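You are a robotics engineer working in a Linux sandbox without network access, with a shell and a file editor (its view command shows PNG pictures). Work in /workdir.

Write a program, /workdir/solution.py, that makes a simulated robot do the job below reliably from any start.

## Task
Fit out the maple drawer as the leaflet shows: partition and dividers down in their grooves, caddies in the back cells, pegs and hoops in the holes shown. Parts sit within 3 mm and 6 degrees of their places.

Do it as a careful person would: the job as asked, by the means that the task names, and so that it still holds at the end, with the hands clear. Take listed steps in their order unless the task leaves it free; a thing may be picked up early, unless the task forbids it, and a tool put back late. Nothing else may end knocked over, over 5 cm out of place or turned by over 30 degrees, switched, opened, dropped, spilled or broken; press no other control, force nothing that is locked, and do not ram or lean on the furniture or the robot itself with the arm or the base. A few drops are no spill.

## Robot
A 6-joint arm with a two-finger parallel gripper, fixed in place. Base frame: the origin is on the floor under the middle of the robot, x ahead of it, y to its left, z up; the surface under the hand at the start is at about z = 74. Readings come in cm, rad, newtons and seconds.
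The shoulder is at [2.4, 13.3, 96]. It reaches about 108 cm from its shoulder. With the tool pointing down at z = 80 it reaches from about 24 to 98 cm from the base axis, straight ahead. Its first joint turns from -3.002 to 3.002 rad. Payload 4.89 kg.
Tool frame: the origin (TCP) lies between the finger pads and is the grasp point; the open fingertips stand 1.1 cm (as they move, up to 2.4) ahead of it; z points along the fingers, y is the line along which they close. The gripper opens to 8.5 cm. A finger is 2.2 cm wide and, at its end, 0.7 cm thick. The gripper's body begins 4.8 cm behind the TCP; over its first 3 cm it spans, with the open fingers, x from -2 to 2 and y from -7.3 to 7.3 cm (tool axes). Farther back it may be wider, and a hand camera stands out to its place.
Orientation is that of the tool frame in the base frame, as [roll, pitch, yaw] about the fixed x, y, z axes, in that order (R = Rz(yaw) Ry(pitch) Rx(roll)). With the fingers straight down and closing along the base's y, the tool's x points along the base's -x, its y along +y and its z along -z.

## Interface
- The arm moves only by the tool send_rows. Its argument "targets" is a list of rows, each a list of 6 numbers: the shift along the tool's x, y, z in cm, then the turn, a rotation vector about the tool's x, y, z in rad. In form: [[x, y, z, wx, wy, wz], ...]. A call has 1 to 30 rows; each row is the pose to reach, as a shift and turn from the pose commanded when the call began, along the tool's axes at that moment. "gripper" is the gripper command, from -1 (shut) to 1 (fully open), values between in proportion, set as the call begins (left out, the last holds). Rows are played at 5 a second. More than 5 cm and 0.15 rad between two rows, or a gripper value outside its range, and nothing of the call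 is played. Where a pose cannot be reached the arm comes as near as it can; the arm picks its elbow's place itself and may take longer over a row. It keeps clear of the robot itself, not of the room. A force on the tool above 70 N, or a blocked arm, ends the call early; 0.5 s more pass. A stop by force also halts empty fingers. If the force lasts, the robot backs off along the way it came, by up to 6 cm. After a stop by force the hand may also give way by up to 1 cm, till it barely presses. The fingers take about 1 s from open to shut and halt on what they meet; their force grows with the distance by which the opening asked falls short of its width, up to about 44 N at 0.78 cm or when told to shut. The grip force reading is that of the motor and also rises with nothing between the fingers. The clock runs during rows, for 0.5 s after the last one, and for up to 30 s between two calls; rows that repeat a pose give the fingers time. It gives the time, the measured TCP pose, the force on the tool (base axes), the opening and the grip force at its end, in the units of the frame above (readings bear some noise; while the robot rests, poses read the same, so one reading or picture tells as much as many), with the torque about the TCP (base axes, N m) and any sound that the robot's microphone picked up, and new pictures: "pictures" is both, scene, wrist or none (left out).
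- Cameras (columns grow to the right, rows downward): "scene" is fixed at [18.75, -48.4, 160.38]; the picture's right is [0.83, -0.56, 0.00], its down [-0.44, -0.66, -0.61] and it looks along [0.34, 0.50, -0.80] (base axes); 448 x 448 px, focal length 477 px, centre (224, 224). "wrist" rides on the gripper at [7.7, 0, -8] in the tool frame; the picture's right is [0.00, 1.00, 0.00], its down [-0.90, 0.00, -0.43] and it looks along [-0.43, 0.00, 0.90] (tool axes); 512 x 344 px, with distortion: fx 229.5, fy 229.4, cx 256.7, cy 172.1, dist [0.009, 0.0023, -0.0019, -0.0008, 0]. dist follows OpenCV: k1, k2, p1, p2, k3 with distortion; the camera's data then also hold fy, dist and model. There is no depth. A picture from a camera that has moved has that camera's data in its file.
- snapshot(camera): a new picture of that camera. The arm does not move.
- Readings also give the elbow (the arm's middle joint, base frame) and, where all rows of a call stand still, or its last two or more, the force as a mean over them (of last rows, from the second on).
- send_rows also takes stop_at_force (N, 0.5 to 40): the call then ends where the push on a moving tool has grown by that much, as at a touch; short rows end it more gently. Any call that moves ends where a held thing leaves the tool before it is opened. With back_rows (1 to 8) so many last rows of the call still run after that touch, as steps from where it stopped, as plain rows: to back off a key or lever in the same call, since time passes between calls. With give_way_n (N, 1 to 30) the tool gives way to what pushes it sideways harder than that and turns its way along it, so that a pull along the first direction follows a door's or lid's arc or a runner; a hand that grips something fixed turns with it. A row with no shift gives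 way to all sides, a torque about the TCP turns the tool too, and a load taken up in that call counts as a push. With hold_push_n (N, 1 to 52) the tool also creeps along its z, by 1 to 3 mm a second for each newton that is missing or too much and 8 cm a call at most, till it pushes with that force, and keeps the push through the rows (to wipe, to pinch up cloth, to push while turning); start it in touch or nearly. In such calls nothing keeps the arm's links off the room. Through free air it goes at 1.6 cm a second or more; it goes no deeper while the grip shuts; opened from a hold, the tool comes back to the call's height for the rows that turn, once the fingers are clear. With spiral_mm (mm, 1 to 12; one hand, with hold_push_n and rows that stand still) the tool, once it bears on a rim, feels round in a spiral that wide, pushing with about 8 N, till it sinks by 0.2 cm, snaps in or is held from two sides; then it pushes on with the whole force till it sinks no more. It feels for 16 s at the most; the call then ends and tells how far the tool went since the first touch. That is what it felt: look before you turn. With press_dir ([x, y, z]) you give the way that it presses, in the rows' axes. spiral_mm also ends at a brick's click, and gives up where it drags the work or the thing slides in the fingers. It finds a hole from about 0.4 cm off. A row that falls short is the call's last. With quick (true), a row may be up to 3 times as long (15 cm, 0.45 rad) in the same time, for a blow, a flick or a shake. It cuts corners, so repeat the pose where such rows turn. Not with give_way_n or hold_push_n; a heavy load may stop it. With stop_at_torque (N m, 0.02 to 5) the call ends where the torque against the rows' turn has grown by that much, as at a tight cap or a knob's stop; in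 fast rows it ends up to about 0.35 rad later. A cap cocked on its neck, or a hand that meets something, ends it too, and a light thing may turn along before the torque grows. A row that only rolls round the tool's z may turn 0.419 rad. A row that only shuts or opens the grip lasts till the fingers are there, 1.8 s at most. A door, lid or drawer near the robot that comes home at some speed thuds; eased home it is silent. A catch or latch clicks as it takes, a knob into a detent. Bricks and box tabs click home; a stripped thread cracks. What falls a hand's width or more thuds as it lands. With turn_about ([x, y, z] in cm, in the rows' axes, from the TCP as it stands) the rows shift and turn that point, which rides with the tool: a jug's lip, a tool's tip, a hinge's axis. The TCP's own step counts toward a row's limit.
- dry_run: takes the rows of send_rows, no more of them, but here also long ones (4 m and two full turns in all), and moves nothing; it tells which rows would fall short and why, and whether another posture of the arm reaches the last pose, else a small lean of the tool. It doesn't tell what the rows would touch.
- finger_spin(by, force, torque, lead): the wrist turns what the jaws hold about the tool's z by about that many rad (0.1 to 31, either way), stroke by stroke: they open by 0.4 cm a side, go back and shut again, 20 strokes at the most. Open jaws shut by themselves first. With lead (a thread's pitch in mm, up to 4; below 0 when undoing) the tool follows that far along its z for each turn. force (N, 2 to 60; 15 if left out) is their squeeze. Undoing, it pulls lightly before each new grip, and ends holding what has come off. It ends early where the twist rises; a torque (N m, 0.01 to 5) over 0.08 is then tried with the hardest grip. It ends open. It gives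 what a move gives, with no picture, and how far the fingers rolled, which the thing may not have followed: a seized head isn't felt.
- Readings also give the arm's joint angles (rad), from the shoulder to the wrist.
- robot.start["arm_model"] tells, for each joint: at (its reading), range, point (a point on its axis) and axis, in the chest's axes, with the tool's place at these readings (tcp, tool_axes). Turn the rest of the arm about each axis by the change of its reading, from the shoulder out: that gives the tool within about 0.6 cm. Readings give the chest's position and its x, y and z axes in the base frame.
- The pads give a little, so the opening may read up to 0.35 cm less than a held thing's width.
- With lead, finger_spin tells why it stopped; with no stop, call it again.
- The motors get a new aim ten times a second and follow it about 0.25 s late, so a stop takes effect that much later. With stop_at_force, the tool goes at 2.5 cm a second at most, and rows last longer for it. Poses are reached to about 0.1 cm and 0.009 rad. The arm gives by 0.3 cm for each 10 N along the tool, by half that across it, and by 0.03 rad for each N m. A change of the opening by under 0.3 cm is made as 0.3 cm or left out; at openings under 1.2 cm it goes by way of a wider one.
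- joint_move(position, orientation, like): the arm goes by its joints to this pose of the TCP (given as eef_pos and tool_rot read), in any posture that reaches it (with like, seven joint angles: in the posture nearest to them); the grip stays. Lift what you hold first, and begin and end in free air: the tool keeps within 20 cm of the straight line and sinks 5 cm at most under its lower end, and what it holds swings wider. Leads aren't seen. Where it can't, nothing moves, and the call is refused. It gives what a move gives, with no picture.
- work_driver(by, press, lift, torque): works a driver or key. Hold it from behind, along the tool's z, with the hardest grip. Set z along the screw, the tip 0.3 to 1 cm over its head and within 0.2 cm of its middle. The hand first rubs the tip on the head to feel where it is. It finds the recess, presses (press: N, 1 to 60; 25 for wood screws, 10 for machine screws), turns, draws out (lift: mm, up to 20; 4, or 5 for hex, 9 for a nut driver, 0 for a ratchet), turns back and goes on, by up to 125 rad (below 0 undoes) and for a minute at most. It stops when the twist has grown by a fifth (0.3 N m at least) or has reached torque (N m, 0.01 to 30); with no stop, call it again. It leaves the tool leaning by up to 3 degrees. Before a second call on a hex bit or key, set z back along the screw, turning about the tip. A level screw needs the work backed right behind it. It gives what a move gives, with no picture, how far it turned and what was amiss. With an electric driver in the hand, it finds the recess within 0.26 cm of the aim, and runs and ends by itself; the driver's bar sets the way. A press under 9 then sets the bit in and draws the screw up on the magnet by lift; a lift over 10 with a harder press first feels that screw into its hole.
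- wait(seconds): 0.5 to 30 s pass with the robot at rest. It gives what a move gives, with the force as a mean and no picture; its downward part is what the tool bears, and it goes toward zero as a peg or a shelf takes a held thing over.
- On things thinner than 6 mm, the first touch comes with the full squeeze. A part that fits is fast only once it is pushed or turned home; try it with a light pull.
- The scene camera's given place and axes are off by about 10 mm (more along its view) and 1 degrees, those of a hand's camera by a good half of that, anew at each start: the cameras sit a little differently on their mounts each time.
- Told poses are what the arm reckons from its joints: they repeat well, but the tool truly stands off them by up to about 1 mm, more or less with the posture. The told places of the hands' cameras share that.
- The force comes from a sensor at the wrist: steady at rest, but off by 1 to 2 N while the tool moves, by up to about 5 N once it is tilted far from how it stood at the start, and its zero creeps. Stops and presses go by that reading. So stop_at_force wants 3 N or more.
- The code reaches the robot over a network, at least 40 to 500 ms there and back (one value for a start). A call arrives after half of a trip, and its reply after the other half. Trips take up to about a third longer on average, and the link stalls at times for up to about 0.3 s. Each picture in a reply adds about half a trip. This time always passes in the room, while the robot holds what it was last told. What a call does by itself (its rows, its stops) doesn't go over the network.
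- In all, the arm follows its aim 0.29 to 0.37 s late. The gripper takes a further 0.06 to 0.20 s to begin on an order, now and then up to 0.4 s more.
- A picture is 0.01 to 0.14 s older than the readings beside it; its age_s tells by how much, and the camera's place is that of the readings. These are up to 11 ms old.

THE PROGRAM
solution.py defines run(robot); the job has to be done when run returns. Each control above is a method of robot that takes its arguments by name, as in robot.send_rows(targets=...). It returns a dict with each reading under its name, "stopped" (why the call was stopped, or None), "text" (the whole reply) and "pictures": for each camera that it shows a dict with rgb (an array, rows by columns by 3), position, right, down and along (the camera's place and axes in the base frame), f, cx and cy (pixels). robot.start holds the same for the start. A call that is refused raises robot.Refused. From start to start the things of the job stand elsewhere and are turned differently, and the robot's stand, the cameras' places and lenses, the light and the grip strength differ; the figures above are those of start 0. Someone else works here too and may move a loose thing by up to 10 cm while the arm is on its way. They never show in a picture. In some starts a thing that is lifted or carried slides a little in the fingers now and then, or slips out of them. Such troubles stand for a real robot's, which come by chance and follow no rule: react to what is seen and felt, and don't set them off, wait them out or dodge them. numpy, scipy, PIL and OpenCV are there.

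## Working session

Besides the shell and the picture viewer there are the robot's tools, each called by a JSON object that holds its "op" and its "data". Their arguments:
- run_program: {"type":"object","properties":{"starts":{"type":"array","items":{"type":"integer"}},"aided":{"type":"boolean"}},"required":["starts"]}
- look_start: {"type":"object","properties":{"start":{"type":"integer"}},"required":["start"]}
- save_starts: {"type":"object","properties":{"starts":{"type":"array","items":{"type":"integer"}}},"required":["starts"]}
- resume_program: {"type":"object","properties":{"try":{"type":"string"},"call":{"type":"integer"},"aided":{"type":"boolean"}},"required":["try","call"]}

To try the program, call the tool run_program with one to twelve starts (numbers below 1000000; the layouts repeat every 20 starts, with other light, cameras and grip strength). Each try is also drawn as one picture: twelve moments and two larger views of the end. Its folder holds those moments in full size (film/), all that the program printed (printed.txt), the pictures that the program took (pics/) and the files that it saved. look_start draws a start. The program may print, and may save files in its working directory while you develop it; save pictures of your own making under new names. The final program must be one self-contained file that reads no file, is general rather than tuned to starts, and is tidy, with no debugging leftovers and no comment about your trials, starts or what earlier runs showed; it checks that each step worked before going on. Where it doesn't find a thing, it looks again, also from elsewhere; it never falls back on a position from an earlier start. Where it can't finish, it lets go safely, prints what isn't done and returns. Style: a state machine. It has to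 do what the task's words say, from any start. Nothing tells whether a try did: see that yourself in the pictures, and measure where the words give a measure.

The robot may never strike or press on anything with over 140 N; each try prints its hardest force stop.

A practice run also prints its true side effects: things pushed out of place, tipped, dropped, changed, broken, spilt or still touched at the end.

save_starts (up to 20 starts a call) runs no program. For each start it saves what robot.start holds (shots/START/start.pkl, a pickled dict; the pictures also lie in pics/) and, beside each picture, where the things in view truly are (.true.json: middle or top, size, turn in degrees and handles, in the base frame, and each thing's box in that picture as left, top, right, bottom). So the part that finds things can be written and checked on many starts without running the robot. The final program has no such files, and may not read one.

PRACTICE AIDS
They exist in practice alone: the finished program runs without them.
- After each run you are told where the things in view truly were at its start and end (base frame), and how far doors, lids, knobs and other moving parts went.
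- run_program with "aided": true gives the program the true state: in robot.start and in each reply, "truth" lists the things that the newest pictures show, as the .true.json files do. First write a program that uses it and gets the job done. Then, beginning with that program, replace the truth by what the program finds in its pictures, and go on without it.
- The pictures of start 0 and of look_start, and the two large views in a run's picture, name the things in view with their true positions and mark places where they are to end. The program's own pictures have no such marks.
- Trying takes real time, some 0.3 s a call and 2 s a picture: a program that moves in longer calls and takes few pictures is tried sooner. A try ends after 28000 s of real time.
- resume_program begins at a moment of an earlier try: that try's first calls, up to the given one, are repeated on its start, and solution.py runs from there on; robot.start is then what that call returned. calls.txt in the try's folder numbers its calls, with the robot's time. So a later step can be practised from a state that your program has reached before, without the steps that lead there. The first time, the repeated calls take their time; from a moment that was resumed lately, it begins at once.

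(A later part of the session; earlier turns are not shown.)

```bash
cd /workdir; cat src/d_fit.py src/e_drawer.py src/f_search.py
```

```text
def edge_strength(view, slopes, nx, ny):
    """How fast the colour changes along a normal, and how much that looks like an edge across it."""
    crossing = norm(slopes[..., :3] * nx + slopes[..., 3:6] * ny)
    running = norm(slopes[..., :3] * ny - slopes[..., 3:6] * nx)
    return crossing, np.maximum(crossing - 1.5 * running - view.grain, 0) / slopes[..., 6]


def edge_profile(view, pixels, normals, reach):
    """The edge strength at half-pixel steps along each point's normal."""
    steps = np.arange(-reach, reach + 0.1, 0.5)
    slopes = sample(view.slopes, pixels[:, None] + steps[:, None] * normals[:, None])
    return steps, *edge_strength(view, slopes, normals[:, :1, None], normals[:, 1:, None])


def seen_outline(view, shape, pose, screen):
    """The outline points that the view shows, in the shape's frame, with their pixels and normals."""
    eye = view.camera.p
    points, directions = shape.outline(pose.local(eye))
    world = pose(points)
    pixels = view.project(world)
    along = view.project(pose(points + 0.05 * directions)) - pixels
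    keep = view.shows(pixels) & (view.camera.local(world)[:, 2] > 3)
    keep &= norm(along) > 0.012 * view.focal[0] / norm(world - eye)
    keep[keep] = screen.first_hit(eye, world[keep]) >= 1
    return points[keep], pixels[keep], unit(along[keep])[:, ::-1] * [1, -1]


def edge_hits(views, shape, pose, screen):
    """For each outline point in each picture, from 0 to 1: how well it lies on an edge."""
    hits = []
    for view in views:
        _, pixels, normals = seen_outline(view, shape, pose, screen)
        steps, crossing, strength = edge_profile(view, pixels, normals, 2.0)
        peak = crossing.argmax(1)
        hits += list(np.minimum(strength[np.arange(len(peak)), peak] / 0.04, 1) * (np.abs(steps[peak]) < 1.2))
    return np.array(hits)


def edge_support(views, shape, pose, screen=Solid()):
    """The share of a shape's outline that lies on edges of the pictures."""
    hits = edge_hits(views, shape, pose, screen)
    return hits.sum() / max(len(hits), 25)


def fit_edges(views, shape, pose, spread, reaches=(6, 3, 2), screen=Solid(), expected=None):
    """Move a shape till its outline lies on the pictures' edges.

    `spread` is how far it is likely to be from the expected pose, along and about its own axes.
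    """
    expected, spread = expected or pose, np.maximum(spread, 1e-4)
    for reach in reaches:
        slopes, offsets, weights = [np.zeros((0, 6))], [[]], [[]]
        for view in views:
            points, pixels, normals = seen_outline(view, shape, pose, screen)
            steps, crossing, strength = edge_profile(view, pixels, normals, reach + 0.5)
            before, here, after = crossing[:, :-2], crossing[:, 1:-1], crossing[:, 2:]
            merit = np.sqrt(strength[:, 1:-1]) * ((here > before) & (here >= after))
            merit *= np.exp(-0.7 * (steps[1:-1] / reach) ** 2)
            best = np.arange(len(points)), merit.argmax(1)
            fraction = (before - after)[best] / np.minimum((before - 2 * here + after)[best], -1e-6)
            offsets.append(steps[1:-1][best[1]] + 0.25 * np.clip(fraction, -1, 1))
            weights.append(np.minimum(merit[best] ** 2 / 0.06, 1))
            slopes.append(np.stack([((view.project(pose.nudged(step)(points)) - pixels) * normals).sum(1) / 1e-3
                                    for step in 1e-3 * np.eye(6)], 1))
        slopes, offsets, weights = map(np.concatenate, (slopes, offsets, weights))
        step, pull = np.zeros(6), pose.step_to(expected)
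        for scale in np.geomspace(reach, max(0.5, reach / 4), 6):
            trust = weights / (1 + ((offsets - slopes @ step) / scale) ** 2) ** 2
            step = np.linalg.solve((slopes.T * trust) @ slopes + np.diag(spread ** -2),
                                   (slopes.T * trust) @ offsets + pull / spread ** 2)
        pose = pose.nudged(step)
    return pose



# ------------------------------------------------------------------------------ finding the drawer

TABLE_Z, PEGBOARD_Z = 74.0, 76.22
Match = collections.namedtuple("Match", "view holes pixels")


def match_holes(view, drawer, gate):
    """The holes that have a dark spot within the gate, and the pixels of those spots."""
    gaps, nearest = cKDTree(view.on_plane(view.spots, PEGBOARD_Z)).query(drawer(HOLES))
    return Match(view, HOLES[gaps < gate], view.spots[nearest[gaps < gate]])


def fit_holes(matches, drawer, lens=None):
    """Fit the drawer to its holes, and with a lens the camera's mount too."""
    start = np.r_[drawer.p[:2], drawer.yaw, lens.mount if lens else []]

    def misfit(x):
        if lens:
            lens.mount = x[3:].copy()
        pose = level(x[0], x[1], PEGBOARD_Z, x[2])
        errors = [(view.project(pose(holes)) - pixels).ravel() for view, holes, pixels in matches]
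        return np.concatenate(errors + [0.2 * (x - start)])

    best = least_squares(misfit, start, loss="soft_l1", f_scale=0.3).x
    misfit(best)
    return level(best[0], best[1], PEGBOARD_Z, best[2])


def grid_guesses(view, most=10):
    """Ways to lay the hole grid over a picture's dark spots, the best first, each as pose and match."""
    spots = view.on_plane(view.spots, PEGBOARD_Z)
    tree, guesses, distinct = cKDTree(spots), [], []
    for first, second in tree.query_pairs(4.6):
        step = spots[second] - spots[first]
        yaw = np.arctan2(step[1], step[0])
        grid = HOLES @ spin(yaw).T * max(norm(step), 3.4) / 4.0
        for origin, gaps, nearest in zip(spots[first] - grid, *tree.query((spots[first] - grid)[:, None] + grid)):
            if np.sum(gaps < 0.7) >= 6:
                guesses.append((level(*origin, yaw), Match(view, HOLES[gaps < 0.7], view.spots[nearest[gaps < 0.7]])))
    for pose, match in sorted(guesses, key=lambda guess: -len(guess[1].holes)):
        if len(distinct) < most and all(norm(other.p - pose.p) > 2 for other, _ in distinct):
            distinct.append((fit_holes([match], pose), match))
    return distinct


def whole_grids(views):
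    """The guesses with so many holes that the grid fits in one place only."""
    return [(pose, match) for view in views for pose, match in grid_guesses(view, 1) if len(match.holes) > 20]


def best_drawer(views, guesses, screen=Solid()):
    """Among the guesses, each either way round, the one whose rim the pictures show; or None."""
    guesses = [guess @ level(0, 0, 0, yaw) for guess in guesses for yaw in (0, np.pi)]
    support = [edge_support(views, DRAWER, guess, screen) for guess in guesses]
    return guesses[np.argmax(support)] if max(support, default=0) > 0.5 else None


def calibrate(views, lens):
    """Learn the lens from several views of the empty pegboard. Gives the drawer's pose, or None."""
    grids = whole_grids(views)
    if len(grids) < 3:
        return None
    drawer = grids[-1][0]
    matches = [match._replace(holes=match.holes * np.sign(pose.R[:, 0] @ drawer.R[:, 0])) for pose, match in grids]
    for gate in (0.8, 0.4, 0.4):
        drawer = fit_holes(matches, drawer, lens)
        matches = [match_holes(view, drawer, gate) for view in views]
    between = drawer(HOLES[HOLES[:, 0] < 9] + [2, 0, 0])
    lens.maple = np.median([sample(match.view.colours, match.view.project(between)) for _, match in grids], (0, 1))
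    return best_drawer(views, [drawer])


# ------------------------------------------------------------------------------ finding things

TABLE_COLOUR = (-0.27, 0.08, -0.45), (0.05, 0.045, 0.3)
RANDOM = np.random.default_rng(1)
QUARTER_TURNS = [turn(np.pi / 2 * np.array(steps)) for steps in
                 ((0, 0, 0), (1, 0, 0), (-1, 0, 0), (0, 1, 0), (0, -1, 0), (2, 0, 0))]
HALF_TURNS = [np.eye(3)] + [turn(np.pi * axis) for axis in np.eye(3)[::-1]]


class Clues:
    """What one picture holds beyond the known things: how far it sees, and where its other edges are."""

    def __init__(self, view, things):
        self.view, self.camera = view, view.camera
        screen, eye = sum((shape.solid.placed(pose) for shape, pose in things), Solid()), view.camera.p
        pixels = np.stack(np.meshgrid(*[np.arange(1.5, side, 4) for side in view.size]), -1)
        depth = 100 * screen.first_hit(eye, eye + 100 * view.rays(pixels).reshape(-1, 3))
        self.depth = cv2.resize(depth.reshape(pixels.shape[:2]), view.size, interpolation=cv2.INTER_NEAREST) * view.free
        known = np.zeros_like(view.free)
        for shape, pose in things:
            _, pixels, normals = seen_outline(view, shape, pose, screen)
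            for step in range(-4, 5):
                known[self.cells(pixels + step * normals[:, ::-1] * [1, -1])] = 1
        fresh = view.free > cv2.dilate(known, np.ones((3, 3), np.uint8))
        self.edge_gaps = np.array([self.gaps_to_edges(angle, fresh) for angle in np.arange(8) * np.pi / 8])

    def cells(self, pixels):
        columns, rows = np.moveaxis(np.clip(pixels + 0.5, 0, self.view.size - 1).astype(np.int32), -1, 0)
        return rows, columns

    def gaps_to_edges(self, angle, fresh):
        """Each pixel's distance, in quarter pixels, to an edge that runs at this angle."""
        normal = np.float32([-np.sin(angle), np.cos(angle)])
        crossing, strength = edge_strength(self.view, self.view.slopes, *normal)
        sides = [cv2.warpAffine(crossing, np.c_[np.eye(2), side * normal], self.view.size) for side in (-1, 1)]
        strength = strength * fresh * (crossing >= np.maximum(*sides))
        gaps = [cv2.distanceTransform(np.uint8(strength < least), cv2.DIST_L2, 3) + extra
                for least, extra in ((0.03, 0), (0.012, 1))]
        return np.uint8(np.minimum(4 * np.minimum(*gaps), 255))

    def locate(self, points):
        """The pixels of points, their depths, and whether they would be seen."""
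        local = (points - np.float32(self.camera.p)) @ np.float32(self.camera.R)
        depth = np.maximum(local[..., 2], 1)
        pixels = self.view.distort(local[..., :2] / depth[..., None]) * np.float32(self.view.focal)
        cells = self.cells(pixels + np.float32(self.view.centre))
        return local, cells, (depth > 3) & (depth < self.depth[cells] + 0.3)

    def colour_votes(self, likeness, points):
        _, cells, seen = self.locate(points)
        return likeness[cells] * seen

    def edge_votes(self, points, directions, slack):
        local, cells, seen = self.locate(points)
        way = directions @ np.float32(self.camera.R)
        way = way[..., :2] * local[..., 2:] - local[..., :2] * way[..., 2:]
        sector = np.int32(np.arctan2(way[..., 1], way[..., 0]) * (8 / np.pi) + 8.5) % 8
        reach = 4 * (1.2 + slack * self.view.focal[0] / np.maximum(local[..., 2], 3))
        return (np.maximum(1 - self.edge_gaps[(sector, *cells)] / reach, 0) - 0.3) * seen


def likeness(view, colour):
    """Per pixel, from -1 to 1: how like it is to a colour, given as mean and spread beside maple."""
    mean, spread = np.float32(colour)
    return np.clip(1.3 - (((view.colours - view.lens.maple - mean) / spread) ** 2).sum(2) / 5, -1, 1)


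class Search:
    """Looks for things of one kind in several pictures, by scoring and improving many guessed poses."""

    def __init__(self, clues, kind, fallen=False):
        self.clues, self.kind, self.shape, self.fallen = clues, kind, kind.shape, fallen
        self.likeness = [np.float16(likeness(clue.view, kind.colour)) for clue in clues]
        inner, edge, self.directions = map(np.float32, self.shape.probes)
        self.inner, self.edge = inner - np.float32(self.shape.middle), edge - np.float32(self.shape.middle)

    def scores(self, middles, axes, slack):
        total = np.zeros(len(middles))
        for batch in np.array_split(np.arange(len(middles)), 1 + len(middles) // 3000):
            back, place = np.float32(axes[batch]).transpose(0, 2, 1), np.float32(middles[batch, None])
            inner, edge, directions = self.inner @ back + place, self.edge @ back + place, self.directions @ back
            for clue, colour in zip(self.clues, self.likeness):
                votes = clue.colour_votes(colour, inner)
                near = votes.any(1)
                total[batch[near]] += (votes[near].mean(1, dtype=float)
                                       + 2 * clue.edge_votes(edge[near], directions[near], slack).mean(1))
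        return total

    def guesses(self, cloud, count):
        """Poses that put the shape on those points of the cloud where the pictures agree on its colour."""
        votes = sum(clue.colour_votes(colour, cloud) for clue, colour in zip(self.clues, self.likeness))
        chance = np.clip(np.float64(votes) - 0.5, 1e-3, 2) ** 2
        seeds = cloud[RANDOM.choice(len(cloud), count, p=chance / chance.sum())]
        stances = np.array(QUARTER_TURNS if self.fallen else [axes for axes, _ in self.kind.stances])
        stance = RANDOM.integers(len(stances), size=count)
        tilts = RANDOM.normal(size=(count, 3)) * RANDOM.choice([0.03, 0.2, 0.6], (count, 1)) * self.fallen
        axes = (Rotation.from_rotvec(RANDOM.uniform(-np.pi, np.pi, (count, 1)) * UP)
                * Rotation.from_rotvec(tilts)).as_matrix() @ stances[stance]
        middles = seeds - np.einsum("nij,nj->ni", axes, RANDOM.choice(self.inner, count))
        if not self.fallen:
            middles[:, 2] = np.array([TABLE_Z + rise - ((self.shape.skin - self.shape.middle) @ turned[2]).min()
                                      for turned, rise in self.kind.stances])[stance]
        return middles, axes

    def improved(self, middles, axes, slack, brood=12):
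        """Each pose, or the best of some slightly different ones."""
        steps = RANDOM.normal(size=(len(middles), brood, 6)) * slack * (np.arange(brood) / brood)[:, None]
        steps[..., 3:] /= (norm(self.shape.size * (1 - np.eye(3))) / 3 if self.fallen else max(self.shape.size) / 3)
        steps *= 1 if self.fallen else [1, 1, 0, 0, 0, 1]
        turns = Rotation.from_rotvec(steps[..., 3:].reshape(-1, 3)).as_matrix().reshape(-1, brood, 3, 3)
        middles, axes = middles[:, None] + steps[..., :3], axes[:, None] @ turns if self.fallen else turns @ axes[:, None]
        scores = self.scores(middles.reshape(-1, 3), axes.reshape(-1, 3, 3), slack).reshape(-1, brood)
        best = np.arange(len(scores)), scores.argmax(1)
        return middles[best], axes[best], scores[best]

    def distinct(self, middles, axes, scores, count):
        """The best poses that differ from each other."""
        spans, kept = axes.transpose(0, 2, 1) * self.shape.size[:, None] / 2, []
        for index in np.argsort(-scores)[:20 * count]:
            swings = np.minimum(norm(spans[kept] - spans[index]), norm(spans[kept] + spans[index])).max(1)
            if len(kept) < count and np.maximum(norm(middles[kept] - middles[index]), swings).min(initial=99) > 1.4:
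                kept.append(index)
        return middles[kept], axes[kept]

    def candidates(self, cloud):
        middles, axes = self.guesses(np.float32(cloud), 30000 if self.fallen else 8000)
        middles, axes = self.distinct(middles, axes, self.scores(middles, axes, 1.3), 200)
        for slack, count in ((1.3, 150), (1.0, 100), (0.7, 60), (0.5, 30), (0.3, 20), (0.2, 12)):
            for _ in range(4 if self.fallen else 2):
                middles, axes, scores = self.improved(middles, axes, slack)
            middles, axes = self.distinct(middles, axes, scores, count)
        return [Frame(middle - turned @ self.shape.middle, turned) for middle, turned in zip(middles, axes)]


def table_outline(views):
    """The convex outline of the green table top."""
    cloud = np.stack(np.meshgrid(np.arange(0.0, 140), np.arange(-90.0, 90), [TABLE_Z]), -1)[:, :, 0]
    votes = 0
    for view in views:
        pixels = view.project(cloud)
        votes = votes + sample(likeness(view, TABLE_COLOUR), pixels) * view.shows(pixels)
    return Delaunay(cloud[ndimage.binary_opening(votes > 0.7, np.ones((4, 4)))][::7, :2])
```

```bash
cd /workdir; cat dev/lib.py dev/sv.py dev/kinds.py dev/t4.py dev/exp2.py dev/tail.py dev/build.sh dev/data.py dev/rec.py dev/fake.py
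```

```text
import sys,glob,os,warnings; sys.path[:0]=['/workdir/dev']
from rec import load
for _f in ('a_base','b_arm','b2_shapes','c_camera','d_fit','e_drawer','f_search','g_world','h_plan','i_job'):
    if os.path.exists(f'/workdir/src/{_f}.py'): exec(compile(open(f'/workdir/src/{_f}.py').read(),_f+'.py','exec'))
np.set_printoptions(precision=2,suppress=True,linewidth=200)
H24=np.array([[(i-2.5)*4.0,(1.5-j)*4.3,0] for i in range(6) for j in range(4)])
def calib(C):
    mount=np.zeros(6); b=[t for t in C[1][2]['truth'] if 'drawer' in t['name']][0]
    D=level(*b["centre"][:2],76.2,np.radians(b["yaw"]+90))@level(1.9,-10.05,0)
    idx=[i for i in range(45) if C[i][2].get('pictures') and C[i][3]=='partition:carry']
    V=[View(C[i][2],mount) for i in [1,2,3,4,5,6]+idx[:1]]; S=[dark_spots(v.rgb) for v in V]
    for gate in (1.6,.5,.4):
        G=D(H24); obs=[]
        for v,sp in zip(V,S):
            d=norm(G[:,None]-v.on_plane(sp[:,:2],D.p[2])[None]); m=np.where(d.min(1)<gate)[0]; obs.append((m,sp[d.argmin(1)[m],:2]))
        def res(x):
            mount[:]=x[4:]; G=level(*x[:4])(H24); return np.concatenate([(v.project(G[m])-h).ravel() for v,(m,h) in zip(V,obs)])
        x=least_squares(res,np.r_[D.p,D.yaw,mount],loss='soft_l1',f_scale=.3).x; res(x); D=level(*x[:4])
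    return mount,D
def overlay(v,items,sc=2,box=None,screen=None,mask=False,text='',gain=1):
    im=np.clip(v.rgb[:,:,::-1]*float(gain),0,255).astype(np.uint8)
    im=cv2.resize(im,None,fx=sc,fy=sc,interpolation=cv2.INTER_CUBIC)
    if mask:
        cs,_=cv2.findContours(cv2.resize(v.free,None,fx=sc,fy=sc,interpolation=0),cv2.RETR_LIST,cv2.CHAIN_APPROX_NONE); cv2.drawContours(im,cs,-1,(255,0,255),1)
    for k,(sh,p) in enumerate(items):
        _,px,_=seen_outline(v,sh,p,screen or Solid())
        for q in px: cv2.circle(im,tuple(np.round(((q+.5)*sc-.5)*8).astype(int).tolist()),8,[(0,255,0),(0,255,255),(255,255,0)][k%3],-1,cv2.LINE_AA,3)
    if box is not None:
        x,y,w,h=[int(b*sc) for b in box]; im=cv2.copyMakeBorder(im,h,h,w,w,0)[y+h:y+2*h,x+w:x+2*w].copy()
    cv2.putText(im,text,(3,14),0,.45,(0,255,255),1)
    return im
def sheet(ims,cols,name='/workdir/dev/t.png'):
    ims=list(ims)
    while len(ims)%cols: ims.append(ims[0]*0)
    cv2.imwrite(name,np.vstack([np.hstack(ims[i:i+cols]) for i in range(0,len(ims),cols)]))
def tpose(t):
    n=t['name']; y=np.radians(t['yaw']); c=t['centre']
    if 'peg' in n and t['tilt']>45: return Frame(c,spin(y+np.pi/2)@turn([0,np.pi/2,0]))@Frame([0,0,3.75])
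    return level(c[0],c[1],t['foot_top_z'][1]-0.72*('hoop' in n),y)
def tshape(t):
    n=t['name']
    for k,s in (('partition',PARTITION),('long',LONG_DIVIDER),('cross',CROSS_DIVIDER),('caddy',CADDY),('hoop',HOOP),('peg',PEG)):
        if k in n: return s
from lib import *
import pickle
def survey(s):
    C=load(f'start{s}'); L=Lens(); V=[View(c[2],L) for c in C if c[3] in('survey','calib') and c[2].get('pictures')]
    f=f'/workdir/dev/cal_s{s}.pkl'
    if not os.path.exists(f):
        D=calibrate(V,L); pickle.dump((L.mount,L.maple,D.p,D.R),open(f,'wb'))
    L.mount,L.maple,p,R=pickle.load(open(f,'rb')); D=Frame(p,R)
    T={}
    for c in C:
        for t in c[2].get('truth',[]): T[(t['name'],tuple(t['centre']))]=t
    return C,L,V,D,list(T.values())
def fixtures(T,D):
    P=np.array([t for t in T if 'partition' in t['name']][0]['centre'])
    F=[('drawer',DRAWER,D),('rack',RACK,level(P[0],P[1]+8.4,74)),('board',HOOP_BOARD,level(P[0]+5.75,P[1]-60.1,74))]
    for t in T:
        if 'leaflet' in t['name']: F.append(('leaflet',LEAFLET,level(*t['centre'][:2],74,np.radians(t['yaw']+90))@level(-7.6,0,0)))
        elif tshape(t): F.append((t['name'],tshape(t),tpose(t)))
    return F
from sv import *
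K=collections.namedtuple('K','name shape colour stances')
I=np.eye(3)
KS={'partition':K('partition',PARTITION,((.17,-.1,-1.2),(.07,.12,.4)),[(I,.8)]),
'long':K('long',LONG_DIVIDER,((.1,-.1,-.55),(.08,.09,.42)),[(I,.8)]),
'cross':K('cross',CROSS_DIVIDER,((.34,-.26,-.92),(.07,.11,.35)),[(I,.8)]),
'caddy':K('caddy',CADDY,((-.12,.19,-1.35),(.05,.05,.55)),[(I,0)]),
'hoop':K('hoop',HOOP,((-.09,.16,-.85),(.05,.06,.3)),[(I,.6)]),
'peg':K('peg',PEG,((.17,-.09,-1.03),(.08,.1,.33)),[(I,0),(QUARTER_TURNS[3],0)]),
'board':K('board',HOOP_BOARD,((-.04,-.08,-.05),(.035,.045,.2)),[(I,0)]),
'leaflet':K('leaflet',LEAFLET,((-.06,.14,0),(.06,.07,.25)),[(I,0)])}
from kinds import *
import time
N=dict(leaflet=1,board=1,partition=1,long=2,cross=2,hoop=3,caddy=3,peg=4)
for s in map(int,sys.argv[1:]):
    C,L,V,D,T=survey(s); F=fixtures(T,D); V=V[:9]; things=[(DRAWER,D)]; tab=table_outline(V); print(s,tab.min_bound,tab.max_bound); t=time.time()
    for n,cnt in N.items():
        k=KS[n]; CL=[Clues(v,things) for v in V]; S=Search(CL,k)
        cloud=RANDOM.uniform((*tab.min_bound,74.3),(*tab.max_bound,84),(100000,3)); cloud=cloud[tab.find_simplex(cloud[:,:2])>=0]
        tr=[p for nn,sh,p in F if n in nn]; screen=sum((sh.solid.placed(p) for sh,p in things),Solid()); out=[]; got=[]
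        for p in S.candidates(cloud):
            if any(k.shape.solid.placed(q).distance(p(k.shape.probes[0])).min()<.3 for q in got): continue
            lying=abs(p.R[2,2])<.5
            p=fit_edges(V,k.shape,p,[.05,.5,.5,.1,.01,.01] if lying else [.5,.5,.05,.003,.003,.1],(3,2),screen)
            q=min(tr,key=lambda q:norm(q(k.shape.middle)-p(k.shape.middle)),default=p); e=norm(q(k.shape.middle)-p(k.shape.middle))
            v=np.concatenate([c.colour_votes(l,np.float32(p(k.shape.probes[0]))) for c,l in zip(CL,S.likeness)]).astype(float)
            h=edge_hits(V,k.shape,p,screen); h2=edge_hits(V,k.shape,p@k.shape.turned(HALF_TURNS[2 if lying else 1]@(HALF_TURNS[1] if lying else I)),screen)
            out.append('e%.1f[s%.2f c%.2f%s]'%(e,h.mean(),v.sum()/(v!=0).sum(),' f%d/%d'%((h-.4).sum()*(1 if p.R[1,1]>0 or lying else -1),(h2-.4).sum()) if n=='partition' or lying else '')); got.append(p)
            if len(got)>cnt: break
        things+=[(k.shape,p) for p in got[:cnt]]
        print('  ',n,*out, got[0].p if n=='leaflet' else '')
    print('  t',time.time()-t)

SIGHT = np.array([-0.30, 0.0, 0.954])
def viewpoint(arm, eye, target, yaw):
    for back in np.arange(0, 30, 2.0):
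        place = eye - back * unit(np.subtract(eye, arm.shoulder) * [1, 1, 0])
        axes = hand_axes(yaw); a, b = axes @ SIGHT, unit(target - place)
        axes = turn(unit(np.cross(a, b)) * np.arccos(np.clip(a @ b, -1, 1))) @ axes
        pose = Frame(place - axes @ CAMERA_ON_TOOL, axes)
        if arm.reaches(pose, 1.5): return pose
SURVEY = [((48, 15, 124), (60, 15), 0), ((36, -24, 114), (42, -22), -0.3), ((55, -6, 112), (58, -8), -1.5), ((58, -32, 112), (61, -38), -1.5),
          ((66, -28, 112), (83, -28), -0.3), ((68, 6, 114), (88, 2), 0), ((70, 30, 112), (68, 42), 1.4), ((46, 54, 112), (60, 44), 0.3)]
LOG = open("log.txt", "w")
def log(*a): print(*a, file=LOG, flush=True)
def run(robot):
    a = Arm(robot); L = Lens(); V = []; robot.tag = "survey"
    for eye, t, yaw in SURVEY:
        a.move(viewpoint(a, np.array(eye, float), np.r_[t, 76], yaw), rest=2, picture=True); V.append(View(a.reply, L))
    D = max((d for v in V for d in grid_guesses(v)[:1]), key=lambda d: sum(len(matched_holes(v, d, 1.2)[0]) for v in V)); robot.tag = "calib"
    for off, yaw in [((0, -8, 25), 1.4), ((-12, 0, 23), 0), ((0, -3, 25), -1.4)]:
        a.move(viewpoint(a, D.p + off, D.p, yaw), rest=2, picture=True); V.append(View(a.reply, L))
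    D, n, e = fit_holes(V, D, (1.6, 1.0, 0.4), True); D = best_drawer(V, [D]); log(D.p, D.yaw, n, e, L.mount)
    robot.tag = "test"
    for p, yaw in [((0, 9.65, 13), 0), ((0, 22.9, 13), 0), ((4.4, 19.7, 13), 1.57), ((-10, 6.45, 12), 0.8), ((6, 0, 12), -1.57)]:
        a.move(Frame(D(p), hand_axes(yaw)), rest=2, picture=True, width=2.0)


# ---- development only
import pickle, time, traceback
class Recorder:
    def __init__(s, robot):
        s._r = robot; s.start = robot.start; s.Refused = robot.Refused; s.tag = ""; s.n = -1
        s.f = open("calls.pks", "wb"); s.put("start", {}, robot.start)
    def put(s, name, kw, r):
        s.n += 1; pickle.dump((name, kw, r, s.tag), s.f); s.f.flush()
    def __getattr__(s, name):
        f = getattr(s._r, name)
        def call(**kw):
            try:
                r = f(**kw)
            except Exception as e:
                s.put(name, kw, {"refused": str(e)}); raise
            s.put(name, kw, r); return r
        return call
_run = run
def run(robot):
    try:
        _run(Recorder(robot))
    except Exception:
        print(traceback.format_exc()[-900:])
#!/bin/bash
# usage: build.sh out files...
cd /workdir; out=$1; shift; cat "$@" > $out; python -m pyflakes $out 2>/dev/null; python -c "compile(open('$out').read(),'s','exec')"
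from lib import *
import pickle
RUNS=['007']+[f'008_start{s}' for s in range(28,40)]
def cached(key):
    f=f'/workdir/dev/cal_{key}.pkl'; C=load(key)
    if not os.path.exists(f):
        m,D=calib(C); pickle.dump((m,D.p,D.R),open(f,'wb'))
    m,p,R=pickle.load(open(f,'rb')); L=Lens(); L.mount=m; D=Frame(p,R)
    b=D(HOLES[HOLES[:,0]<9]+[2,0,0]); L.maple=np.median([sample(v.colours,v.project(b)) for v in [View(C[i][2],L) for i in (2,3,4,5,6)]],(0,1)); return C,L,D
import pickle,glob,os
def load(key):
    run=key if os.path.isdir(key) else sorted(glob.glob(f'/workdir/runs/*{key}*'))[-1]
    if os.path.exists(run+'/calls.pkl'): return pickle.load(open(run+'/calls.pkl','rb'))
    f=open(run+'/calls.pks','rb'); out=[]
    while True:
        try: out.append(pickle.load(f))
        except Exception: return out
# kinematic stub: checks that a program runs through without exceptions
import sys,numpy as np; sys.path.insert(0,'/workdir'); sys.path.insert(0,'/workdir/dev')
from rec import load
import solution as S
from scipy.spatial.transform import Rotation
C=load('007')
class R:
    Refused=Exception
    def __init__(s): s.start=C[0][2]; s.aim=S.Arm(s).aim; s.n=0; s.t=0
    def send_rows(s,targets,**kw):
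        assert len(targets)<=30
        T=np.array([[0]*6]+targets); d=np.diff(T,axis=0); assert S.norm(d[:,:3]).max()<=5 and S.norm(d[:,3:]).max()<=0.15,(d,)
        s.aim=s.aim.nudged(T[-1]); s.n+=1; s.t+=len(targets)*.2+.7
        r=dict(C[s.n if s.n<8 else 9][2]); r['truth']=C[1][2]['truth']; r['eef_pos']=s.aim.p; r['tool_rot']=Rotation.from_matrix(s.aim.R).as_euler('xyz'); r['width']=1.0
        return r
S.X.held=lambda *a:True
r=R(); S.run(r); print(r.n,r.t)
```

```bash
cd /workdir; cat dev/exp1.py; ls runs; ls runs/008_start28 | head -30
```

```text
HOLES = np.array([[(i - 2.5) * 4.0, (1.5 - j) * 4.3, 0] for i in range(6) for j in range(4)])
LOG = open("log.txt", "w")
def log(*a): print(*a, file=LOG, flush=True)
np.set_printoptions(precision=2, suppress=True, linewidth=200)
class X:
    def __init__(s, robot):
        s.r = robot; s.a = Arm(robot); s.mount = np.zeros(6); s.T = []
    def view(s):
        v = View(s.a.reply, s.mount); v.spots = dark_spots(v.rgb); s.T = s.a.reply.get("truth", [])
        if isinstance(s.T, dict): s.T = s.T["things"]
        return v
    def look(s, target, dist, yaw, pitch, roll=0, width=None):
        R = hand_axes(yaw, pitch, roll); c = np.array(target) - dist * (R @ [-0.30, 0, 0.954])
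        s.a.move(Frame(c - R @ CAMERA_ON_TOOL, R), rest=3, picture=True, width=width); return s.view()
    def things(s, key): return [t for t in s.T if key in t["name"]]
    def fit(s, views, mount=False, gates=(1.6, 0.5)):
        for gate in gates:
            G = s.D(HOLES); obs = []
            for v in views:
                d = norm(G[:, None] - v.on_plane(v.spots[:, :2], s.D.p[2])[None]); m = np.where(d.min(1) < gate)[0]
                obs.append((m, v.spots[d.argmin(1)[m], :2]))
            z = s.D.p[2]
            def res(x):
                if mount: s.mount[:] = x[4:]
                G = level(x[0], x[1], x[2] if mount else z, x[3])(HOLES)
                return np.concatenate([(v.project(G[m]) - h).ravel() for v, (m, h) in zip(views, obs)])
            r = least_squares(res, np.r_[s.D.p, s.D.yaw, s.mount if mount else []], loss="soft_l1", f_scale=0.3); res(r.x)
            s.D = level(r.x[0], r.x[1], r.x[2] if mount else z, r.x[3])
        log("  drawer", s.D.p, round(s.D.yaw, 4), [len(m) for m, h in obs], round(np.median(abs(r.fun)), 3))
    def held(s, key, tag):
        s.view()
        c = sorted(s.things(key), key=lambda t: norm(np.array(t["centre"]) - s.a.pose.p))[:1]
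        for t in c: log("  ", tag, "held", s.a.pose.local(t["centre"]), "yaw", round(t["yaw"] - np.degrees(s.a.split(s.a.pose)[6]), 1), "tilt", t["tilt"], "w", s.a.width, "F", s.a.force, "T", s.a.reply["wrist_torque"], "t", s.a.reply["clock"])
        return c and norm(s.a.pose.local(c[0]["centre"])) < 7 and s.a.width > 0.3
    def carry(s, key, grasp, thing, goal, open_w, rel_w, zt, entry):
        a = s.a; s.r.tag = key + ":pick"
        a.move(grasp.raised(4), rest=0)
        a.settle(grasp.raised(3.2), 0.08, 0.006)
        ok = a.move(grasp, stride=0.8, stop_at_force=5)
        if not ok: log("  approach stopped", a.reply["stopped"], a.pose.p - grasp.p)
        a.jaws(0, True); s.held(key, "grasp")
        hold = a.pose.inverse() @ thing; s.r.tag = key + ":lift"
        a.move(a.aim.raised(1.5), a.aim.at_height(zt), stride=2.5, picture=True)
        if a.stopped: log("  lift stopped", a.reply["stopped"], a.pose.p, a.width); s.held(key, "stop"); a.move(a.aim.at_height(zt), picture=True)
        if not s.held(key, "lift"): return s.lost(key, zt)
        s.r.tag = key + ":carry"
        tool = s.D @ goal @ hold.inverse()
        if abs(a.posture(tool)[1]) > 2.2 and key != "partition": goal = goal @ level(0, 0, 0, np.pi); tool = s.D @ goal @ hold.inverse()
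        a.move(tool.at_height(zt), tool.raised(entry + 1.6), rest=2, picture=True)
        if a.stopped:
            log("  carry stopped", a.reply["stopped"], a.pose.p, a.width)
            if not s.held(key, "stop"): return s.lost(key, zt)
            a.move(tool.at_height(zt), tool.raised(entry + 1.6), rest=2, picture=True)
        if not s.held(key, "hover"): return s.lost(key, zt)
        b = s.things("drawer box")
        if b and b[0]["centre"] != s.box: log("  DRAWER MOVED", b[0]); s.box = b[0]["centre"]
        s.r.tag = key + ":insert"
        a.settle(tool.raised(entry + 0.5))
        log("  settled", a.pose.step_to(tool.raised(entry + 0.5)) * [1, 1, 1, 1e3, 1e3, 1e3], "F", a.force)
        a.move(tool.raised(-0.5), stride=0.5, stop_at_force=5, rest=2, picture=True)
        log("  down", a.pose.p - tool.p, (a.reply["stopped"] or "")[:60], "F", a.force, a.reply["wrist_torque"]); s.held(key, "down")
        if a.pose.p[2] - tool.p[2] > 0.25:
            a.play([a.aim] * 10, hold_push_n=12, spiral_mm=3, pictures="wrist")
            log("  spiral", a.pose.p - tool.p, (a.reply["stopped"] or "")[:90], "F", a.force, a.reply.get("the tool went since the first touch"))
            if a.pose.p[2] - tool.p[2] > 0.25:
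                a.move(a.aim.at_height(tool.p[2] - 0.5), stride=0.5, stop_at_force=12, rest=2)
                log("  down2", a.pose.p - tool.p, a.reply["stopped"], "F", a.force, a.reply["wrist_torque"])
        a.jaws(rel_w); s.r.tag = key + ":leave"
        a.move(a.aim.at_height(zt + 2), picture=True); s.view()
        c = sorted(s.things(key), key=lambda t: norm(np.array(t["centre"]) - tool.p))[0]
        log("  placed", s.D.local(c["centre"]), c["yaw"], c["tilt"], c["foot_top_z"])
    def lost(s, key, zt):
        a = s.a; s.r.tag = key + ":lost"; log("  LOST at", a.pose.p, [(k, a.reply[k]) for k in a.reply if "sound" in k or "hear" in k])
        a.move(a.aim.at_height(100), width=8.5); s.look([a.aim.p[0], a.aim.p[1], 76], 40, 0, 0.2)
        for t in s.things(key): log("    now", t["centre"], t["yaw"], t["tilt"], "in drawer frame", s.D.local(t["centre"]))
    def approach(s, key, grasp, zt, w, t):
        a = s.a; s.r.tag = key + ":look"; z = max(zt, a.aim.p[2])
        a.move(a.aim.at_height(z), grasp.at_height(z), grasp.at_height(zt), width=w, rest=2, picture=True); s.view()
        t2 = min(s.things(key) or [t], key=lambda u: norm(np.subtract(u["centre"], t["centre"])))
        if norm(np.subtract(t2["centre"], t["centre"])) > 0.15: log("  MOVED", t, t2, a.reply["clock"])
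        return t2
    def drawer(s):
        s.r.tag = "drawer"; s.fit([s.look(s.D([0, 3, 0]), 27, 0, 0.2, width=8.5)])

def run(robot):
    s = X(robot); a = s.a; robot.tag = "survey"
    R = hand_axes(0, 0.3); a.move(Frame([55, 10, 135] - R @ CAMERA_ON_TOOL, R), rest=3, picture=True); s.view(); T0 = s.T
    b = s.things("drawer box")[0]; yaw = np.radians(b["yaw"] + 90); s.box = b["centre"]
    s.D = level(*b["centre"][:2], 76.2, yaw) @ level(1.9, -10.05, 0)
    robot.tag = "calib"
    V = [s.look(s.D.p, *q) for q in [(25, 1.4, 0), (27, 1.4, 0.5), (27, 0, -0.2), (24, -1.4, 0.4), (27, 0, 0.3)]]
    s.fit(V, True); log("mount", s.mount * [1, 1, 1, 57, 57, 57])
    robot.tag = "leaflet"; s.look([b["centre"][0] + 30, b["centre"][1], 85], 32, 0, -0.3)
    boards = sorted([t for t in T0 if "divider" in t["name"] or "partition" in t["name"]], key=lambda t: t["centre"][1])
    flip = abs(wrap(yaw)) > 1.57
    goals = [level(0, 9.65, 4.9, 0), level(0, 16.49, 4.5, np.pi * flip), level(0, 22.9, 4.5, np.pi * flip), level(4.4, 19.7, 4.5, 1.5708), level(-4.4, 19.7, 4.5, 1.5708)]
    for t, g, key in zip(boards, goals, ["partition", "long", "long", "cross", "cross"]):
        log(key); robot.tag = key + ":look"
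        thing = level(*t["centre"][:2], t["foot_top_z"][1])
        if key == "partition": robot.tag = "rack"; s.look(thing.p + [0, 8, 0], 28, 0, 0.25)
        t = s.approach(key, Frame(thing([-1.3 * (key == "cross"), 0, 0]), hand_axes()), 91, 2.8, t); thing = level(*t["centre"][:2], t["foot_top_z"][1])
        s.carry(key, Frame(thing([-1.3 * (key == "cross"), 0, 0]), hand_axes()), thing, g, 2.8, 1.9 if key != "partition" else 2.3, 90.5, 6.2)
    def loose():
        robot.tag = "loose"; x0, y0 = boards[0]["centre"][:2]
        a.move(a.aim.at_height(100)); s.look([x0 + 8, y0 - 55, 74], 55, 0, 0.2, width=8.5); T = s.T
        s.look([x0 + 2, y0 - 62, 74], 45, -1.0, 0.2)
        return T + [t for t in s.T if all(t["centre"] != u["centre"] for u in T)]
    for key, goals in [("caddy", [level(8.65, v, 6.3) for v in (13.17, 19.7, 26.17)]),
                       ("hoop", [level(u, 0, 7.25, 1.5708) for u in (10, 6, 2)]),
                       ("peg", [level(u, v, 6.6) for u, v in ((-2, 6.45), (-2, -2.15), (-10, 6.45), (-10, -2.15))])]:
        s.drawer(); ALL = loose()
        todo = [t for t in ALL if key in t["name"] and abs(s.D.local(t["centre"])[1] - 10) + 0 > 20.5 or key in t["name"] and abs(s.D.local(t["centre"])[0]) > 14]
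        todo.sort(key=lambda t: t["centre"][0])
        for t, g in zip(todo, goals):
            log(key, t["centre"], t["yaw"], t["size"], t["tilt"])
            if t["centre"][2] < 76 or norm(np.array(t["centre"][:2]) - [6, 0]) > 88: log("  skip"); continue
            for again in range(2):
                q1 = a.posture(Frame(t["centre"], DOWN))[0]; ty = np.radians(t["yaw"])
                others = np.array([u["centre"][:2] for u in ALL if "peg" in u["name"] and norm(np.subtract(u["centre"], t["centre"])) > 1] + [[0, 0]]) - t["centre"][:2]
                near = others[norm(others).argmin()]
                if key == "peg" and norm(near) < 7: q1 = q1 + wrap(np.arctan2(near[1], near[0]) - q1, np.pi)
                gy = {"caddy": q1 + wrap(ty - q1, np.pi), "hoop": -1.5708, "peg": q1}[key]
                t2 = s.approach(key, Frame(t["centre"], hand_axes(gy)), 92 + 2 * (key == "hoop"), 3.6 if key == "peg" else 3.0, t)
                if t2["centre"] == t["centre"]: break
                t = t2
            if key == "caddy":
                gy = q1 + wrap(ty - q1, np.pi); thing = level(*t["centre"][:2], 81.4, gy + 1.5708)
                s.carry(key, Frame(thing.p + [0, 0, 0.4], hand_axes(gy)), thing, g, 3.0, 2.2, 93, 6.2)
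            elif key == "hoop":
                thing = level(*t["centre"][:2], 82.78, -1.5708)
                s.carry(key, Frame(thing.p + [0, 0, 1.0], hand_axes(-1.5708)), thing, g, 3.0, 2.2, 95, 1.0)
            else:
                thing = level(*t["centre"][:2], 81.5, q1)
                s.carry(key, Frame(thing.p + [0, 0, 0.3], hand_axes(q1)), thing, g @ level(0, 0, 0, 0.8), 3.6, 2.6, 94, 1.0)
    robot.tag = "end"; s.look(s.D([0, 10, 0]), 38, 0, 0.3)
002_start1
003_start0
004_start0
005_start100
005_start101
005_start102
005_start103
005_start104
005_start105
005_start106
005_start107
005_start108
005_start109
006_start0
007_start21
008_start28
008_start29
008_start30
008_start31
008_start32
008_start33
008_start34
008_start35
008_start36
008_start37
008_start38
008_start39
009_start40
009_start41
009_start42
009_start43
009_start44
009_start45
009_start46
009_start47
009_start48
009_start49
010_start50
010_start51
010_start52
010_start53
010_start54
010_start55
010_start56
010_start57
010_start58
010_start59
calls.pks
calls.txt
film
film.png
log.txt
pics
printed.txt
solution.py
```

View /workdir/start0/pics/000_scene.png

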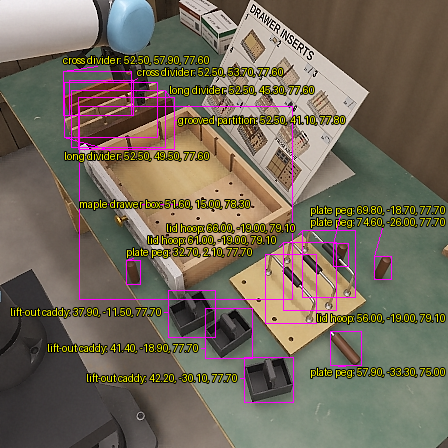

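```bash
cd /workdir; grep -A5 -h "LOST" runs/00[78]*/log.txt | grep -E "LOST|now" | cut -c1-200; sed -n 1,60p runs/008_start28/log.txt | cut -c1-220
```

```text
  LOST at [ 42.91 -26.55  92.98] []
    now [45.2, -16.5, 77.7] -90.0 0 in drawer frame [-13.07 -16.67   1.42]
    now [42.5, -32.2, 77.7] -109.0 0 in drawer frame [-15.56 -32.4    1.42]
    now [60.1, -43.9, 77.7] -65.0 0 in drawer frame [  2.19 -43.87   1.42]
  LOST at [78.47 -1.07 93.98] []
    now [56.5, 6.3, 79.0] 45.0 0 in drawer frame [-2.08  6.3   2.72]
    now [74.9, 6.8, 75.0] 158.0 90 in drawer frame [16.31  7.04 -1.28]
    now [80.4, -27.0, 77.7] -55.0 0 in drawer frame [ 22.26 -26.68   1.42]
    now [78.8, -10.2, 77.7] 153.0 0 in drawer frame [20.44 -9.91  1.42]
  LOST at [ 61.15 -11.95  93.97] [('heard', 'thud')]
    now [56.5, 6.3, 79.0] 45.0 0 in drawer frame [-2.08  6.3   2.72]
    now [74.9, 6.8, 75.0] 158.0 90 in drawer frame [16.31  7.04 -1.28]
    now [62.5, -12.1, 75.0] 87.0 90 in drawer frame [  4.16 -12.02  -1.28]
    now [53.7, 2.7, 77.3] 174.0 90 in drawer frame [-4.83  2.66  1.02]
  LOST at [ 76.01 -24.03  95.02] []
    now [76.1, 0.3, 79.8] 88.0 0 in drawer frame [ 9.92 -0.24  3.63]
    now [78.7, -24.8, 79.5] -103.0 20 in drawer frame [ 12.81 -25.31   3.33]
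    now [82.1, -24.0, 79.1] -90.0 16 in drawer frame [ 16.2  -24.47   2.93]
  LOST at [ 82.14 -23.93  94.95] []
    now [76.1, 0.3, 79.8] 88.0 0 in drawer frame [ 9.92 -0.24  3.63]
    now [78.8, -24.8, 79.5] -104.0 20 in drawer frame [ 12.91 -25.3    3.33]
    now [82.1, -24.0, 79.1] -90.0 16 in drawer frame [ 16.2  -24.47   2.93]
  LOST at [66.19 53.71 90.52] []
    now [67.4, 53.7, 77.6] 0.0 0 in drawer frame [ 5.14 48.78  1.37]
    now [67.5, 57.9, 77.6] 0.0 0 in drawer frame [ 5.38 52.98  1.37]
  LOST at [56.23 43.73 90.5 ] []
    now [57.5, 43.7, 77.6] 0.0 0 in drawer frame [-2.52 48.82  1.37]
    now [57.5, 47.9, 77.6] 0.0 0 in drawer frame [-2.67 53.01  1.37]
  drawer [70.33 15.04 76.2 ] -3.1348 [24, 24, 24, 23, 24] 0.075
mount [-0.46  0.1  -0.99 -0.08  0.6   0.1 ]
partition
   grasp held [0.   0.03 2.99] yaw 0.2 tilt 0 w 1.2 F [-0.16  0.17  0.96] T [-0.03, 0.0, 0.0] t 45.4
   lift held [0.   0.01 2.99] yaw 0.2 tilt 0 w 1.2 F [ 0.5 -0.1 -0.8] T [0.02, 0.08, -0.02] t 48.0
   hover held [ 0.01 -0.03  2.98] yaw -0.4 tilt 0 w 1.2 F [ 0.48  0.49 -0.66] T [-0.1, 0.04, 0.0] t 56.4
  settled [-0.01 -0.02 -0.02  4.    0.01 -3.19] F [ 0.05  0.41 -0.89]
  down [-0.01 -0.04  6.08] stopped in row 4: the force on the tool changed by as much a F [ 0.2 -0.2 -1.5] [0.0, 0.03, -0.01]
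   down held [ 0.02 -0.04  2.97] yaw -0.1 tilt 0 w 1.2 F [ 0.2 -0.2 -1.5] T [0.0, 0.03, -0.01] t 64.1
  spiral [ 0.05 -0.19  0.07] stopped in row 10: it sank and bears again, or is held from two sides; the commanded pose  F [-0.03  0.25  3.77] [0.02, -0.19, -0.04]
  placed [-0.11  9.74  2.  ] -180.0 0 [75.2, 81.2]
long
   grasp held [0.01 0.07 2.78] yaw 0.1 tilt 0 w 0.8 F [0.55 0.63 0.43] T [-0.09, 0.07, 0.01] t 97.6
   lift held [-0.01  0.08  2.77] yaw 0.1 tilt 0 w 0.8 F [ 0.4  0.2 -1.1] T [-0.05, 0.06, -0.02] t 100.1
   hover held [0.01 0.05 2.75] yaw 0.1 tilt 0 w 0.8 F [ 0.65  0.09 -0.24] T [-0.07, 0.06, -0.01] t 103.9
  DRAWER MOVED {'name': 'maple drawer box', 'centre': [72.3, 4.9, 78.3], 'size': [43.0, 31.8, 8.6], 'yaw': 90.0, 'tilt': 0, 'foot_top_z': [74.0, 82.6]}
  settled [ 0.01 -0.06 -0.02  0.    0.    1.4 ] F [0.45 0.23 0.19]
  down [ 0.03 -0.1   2.22] stopped in row 12: the force on the tool changed by as much  F [ 0.8 -3.5 -1.9] [-0.12, 0.08, -0.03]
   down held [-0.02  0.03  2.8 ] yaw -0.3 tilt 0 w 0.8 F [ 0.8 -3.5 -1.9] T [-0.12, 0.08, -0.03] t 113.0
  spiral [-0.31 -0.34  0.01]  F [ 0.17 -0.12  6.23] [-0.41, -0.26, -0.09]
  placed [ 0.34 16.74  1.8 ] 0.0 0 [75.2, 80.8]
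long
   grasp held [0.02 0.09 2.8 ] yaw -0.1 tilt 0 w 0.8 F [0.3  0.22 0.97] T [-0.06, 0.05, 0.01] t 154.7
   lift held [0.06 0.13 2.77] yaw -0.1 tilt 0 w 0.8 F [ 0.1  0.5 -0.2] T [-0.08, 0.01, -0.02] t 157.3
   hover held [-0.03  0.05  2.79] yaw 0.3 tilt 0 w 0.8 F [ 1.12 -0.02 -0.4 ] T [-0.07, 0.19, 0.0] t 161.3
  DRAWER MOVED {'name': 'maple drawer box', 'centre': [72.2, 4.7, 78.3], 'size': [43.0, 31.8, 8.6], 'yaw': 90.0, 'tilt': 0, 'foot_top_z': [74.0, 82.6]}
  settled [-0.    0.    0.06  3.01  4.99  3.23] F [ 0.93 -0.03 -0.59]
  down [-0.02 -0.07  6.16] stopped in row 4: the force on the tool changed by as much a F [ 0.1 -1.5 -0.3] [-0.09, 0.01, 0.16]
   down held [-0.    0.02  2.76] yaw -0.0 tilt 1 w 0.8 F [ 0.1 -1.5 -0.3] T [-0.09, 0.01, 0.16] t 169.1
  spiral [-0.04 -0.1   3.17] stopped in row 10: it sank and bears again, or is held from two sides; the commanded pose  F [-1.08 -0.99  5.04] [-0.07, -0.12, -2.66]
  down2 [-0.05 -0.11  3.17] stopped in row 3: the force on the tool changed by as much as was asked; the commanded pose now lies on the row's line, as far along as the tool got F [0.7 0.2 1.2] [-0.07, 0.01, 0.02]
  placed [-0.42 22.94  5.  ] 1.0 15 [75.2, 87.2]
cross
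   grasp held [-1.28  0.06  2.82] yaw -0.0 tilt 0 w 0.8 F [ 0.82 -0.07  0.55] T [0.0, 0.13, 0.0] t 197.2
   lift held [-1.22  0.09  2.8 ] yaw -0.0 tilt 0 w 0.8 F [ 0.   0.1 -0.1] T [-0.03, 0.01, -0.01] t 199.7
   hover held [-1.22  0.03  2.77] yaw -0.4 tilt 0 w 0.8 F [ 0.59 -0.14  0.19] T [-0.03, 0.03, 0.0] t 204.5
  settled [ 0.01 -0.03  0.02  1.   -4.   -1.98] F [-4.24  4.49  8.52]
  down [ 0.01 -0.02  6.53] stopped in row 3: the force on the tool changed by as much a F [-3.2  2.6  2.4] [-0.1, 0.05, -0.17]
   down held [-1.31 -0.01  2.64] yaw -0.4 tilt 4 w 0.8 F [-3.2  2.6  2.4] T [-0.1, 0.05, -0.17] t 212.0
  spiral [-0.25  0.15  5.73] stopped in row 10: it sank and bears again, or is held from two sides; the commanded pose  F [-1.73  2.82  7.8 ] [-0.27, 0.26, -0.74]
  down2 [-0.25  0.17  5.72] stopped in row 3: the force on the tool changed by as much as was asked; the commanded pose now lies on the row's line, as far along as the tool got F [ 0.2 -0.1  1.8] [-0.01, 0.02, -0.03]
  placed [ 4.46 19.71  7.7 ] -89.0 10 [79.6, 88.2]
cross
   grasp held [-1.28  0.06  2.86] yaw 0.0 tilt 0 w 0.8 F [0.44 0.37 0.96] T [-0.06, 0.03, -0.01] t 236.9
   lift held [-1.29  0.06  2.85] yaw 0.0 tilt 0 w 0.8 F [0.1 0.1 0. ] T [-0.04, 0.02, -0.02] t 239.4
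   hover held [-1.22  0.02  2.77] yaw -0.2 tilt 3 w 0.8 F [ 1.17 -0.24  5.11] T [-0.37, 0.02, 0.02] t 244.2
  settled [ 0.01  0.02  0.    1.99  2.03 -5.98] F [ 0.52  0.22 -0.11]
  down [-0.   -0.02  6.36] stopped in row 3: the force on the tool changed by as much a F [ 0.6  0.7 -0.2] [-0.12, 0.08, -0.01]
   down held [-1.22  0.    2.82] yaw -0.0 tilt 1 w 0.8 F [ 0.6  0.7 -0.2] T [-0.12, 0.08, -0.01] t 251.7
  spiral [0.21 0.76 5.65]  F [-0.36  0.97  7.88] [0.17, 0.84, -0.43]
  down2 [0.29 0.79 5.67] stopped in row 3: the force on the tool changed by as much as was asked; the commanded pose now lies on the row's line, as far along as the tool got F [0.1 0.3 0.6] [-0.19, 0.12, -0.05]
  placed [-1.44 18.75  4.9 ] -88.0 90 [80.1, 82.1]
  drawer [70.24 14.65 76.2 ] -3.1415 [24] 0.047
caddy [59.2, -20.9, 77.7] -91.0 [5.3, 7.3, 7.4] 0
   grasp held [-0.03  0.04  4.11] yaw 0.0 tilt 0 w 1.2 F [0.65 0.38 1.13] T [-0.08, 0.12, 0.0] t 300.0
   lift held [ 0.03 -0.02  4.12] yaw 0.0 tilt 0 w 1.2 F [ 0.8  0.7 -0.5] T [-0.12, 0.11, -0.02] t 302.6
   hover held [-0.05 -0.01  4.11] yaw 0.3 tilt 0 w 1.2 F [0.54 0.05 0.27] T [-0.03, 0.03, 0.01] t 311.1
  DRAWER MOVED {'name': 'maple drawer box', 'centre': [72.2, 4.6, 78.3], 'size': [43.0, 31.8, 8.6], 'yaw': 90.0, 'tilt': 0, 'foot_top_z': [74.0, 82.6]}
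  settled [ 0.13 -0.01  0.01 -0.01 -5.01  4.01] F [-0.02  0.57  0.14]
  down [0.01 0.07 0.1 ] stopped in row 16: the force on the tool changed by as much  F [0.1 0.1 1.8] [-0.04, 0.02, 0.01]
```

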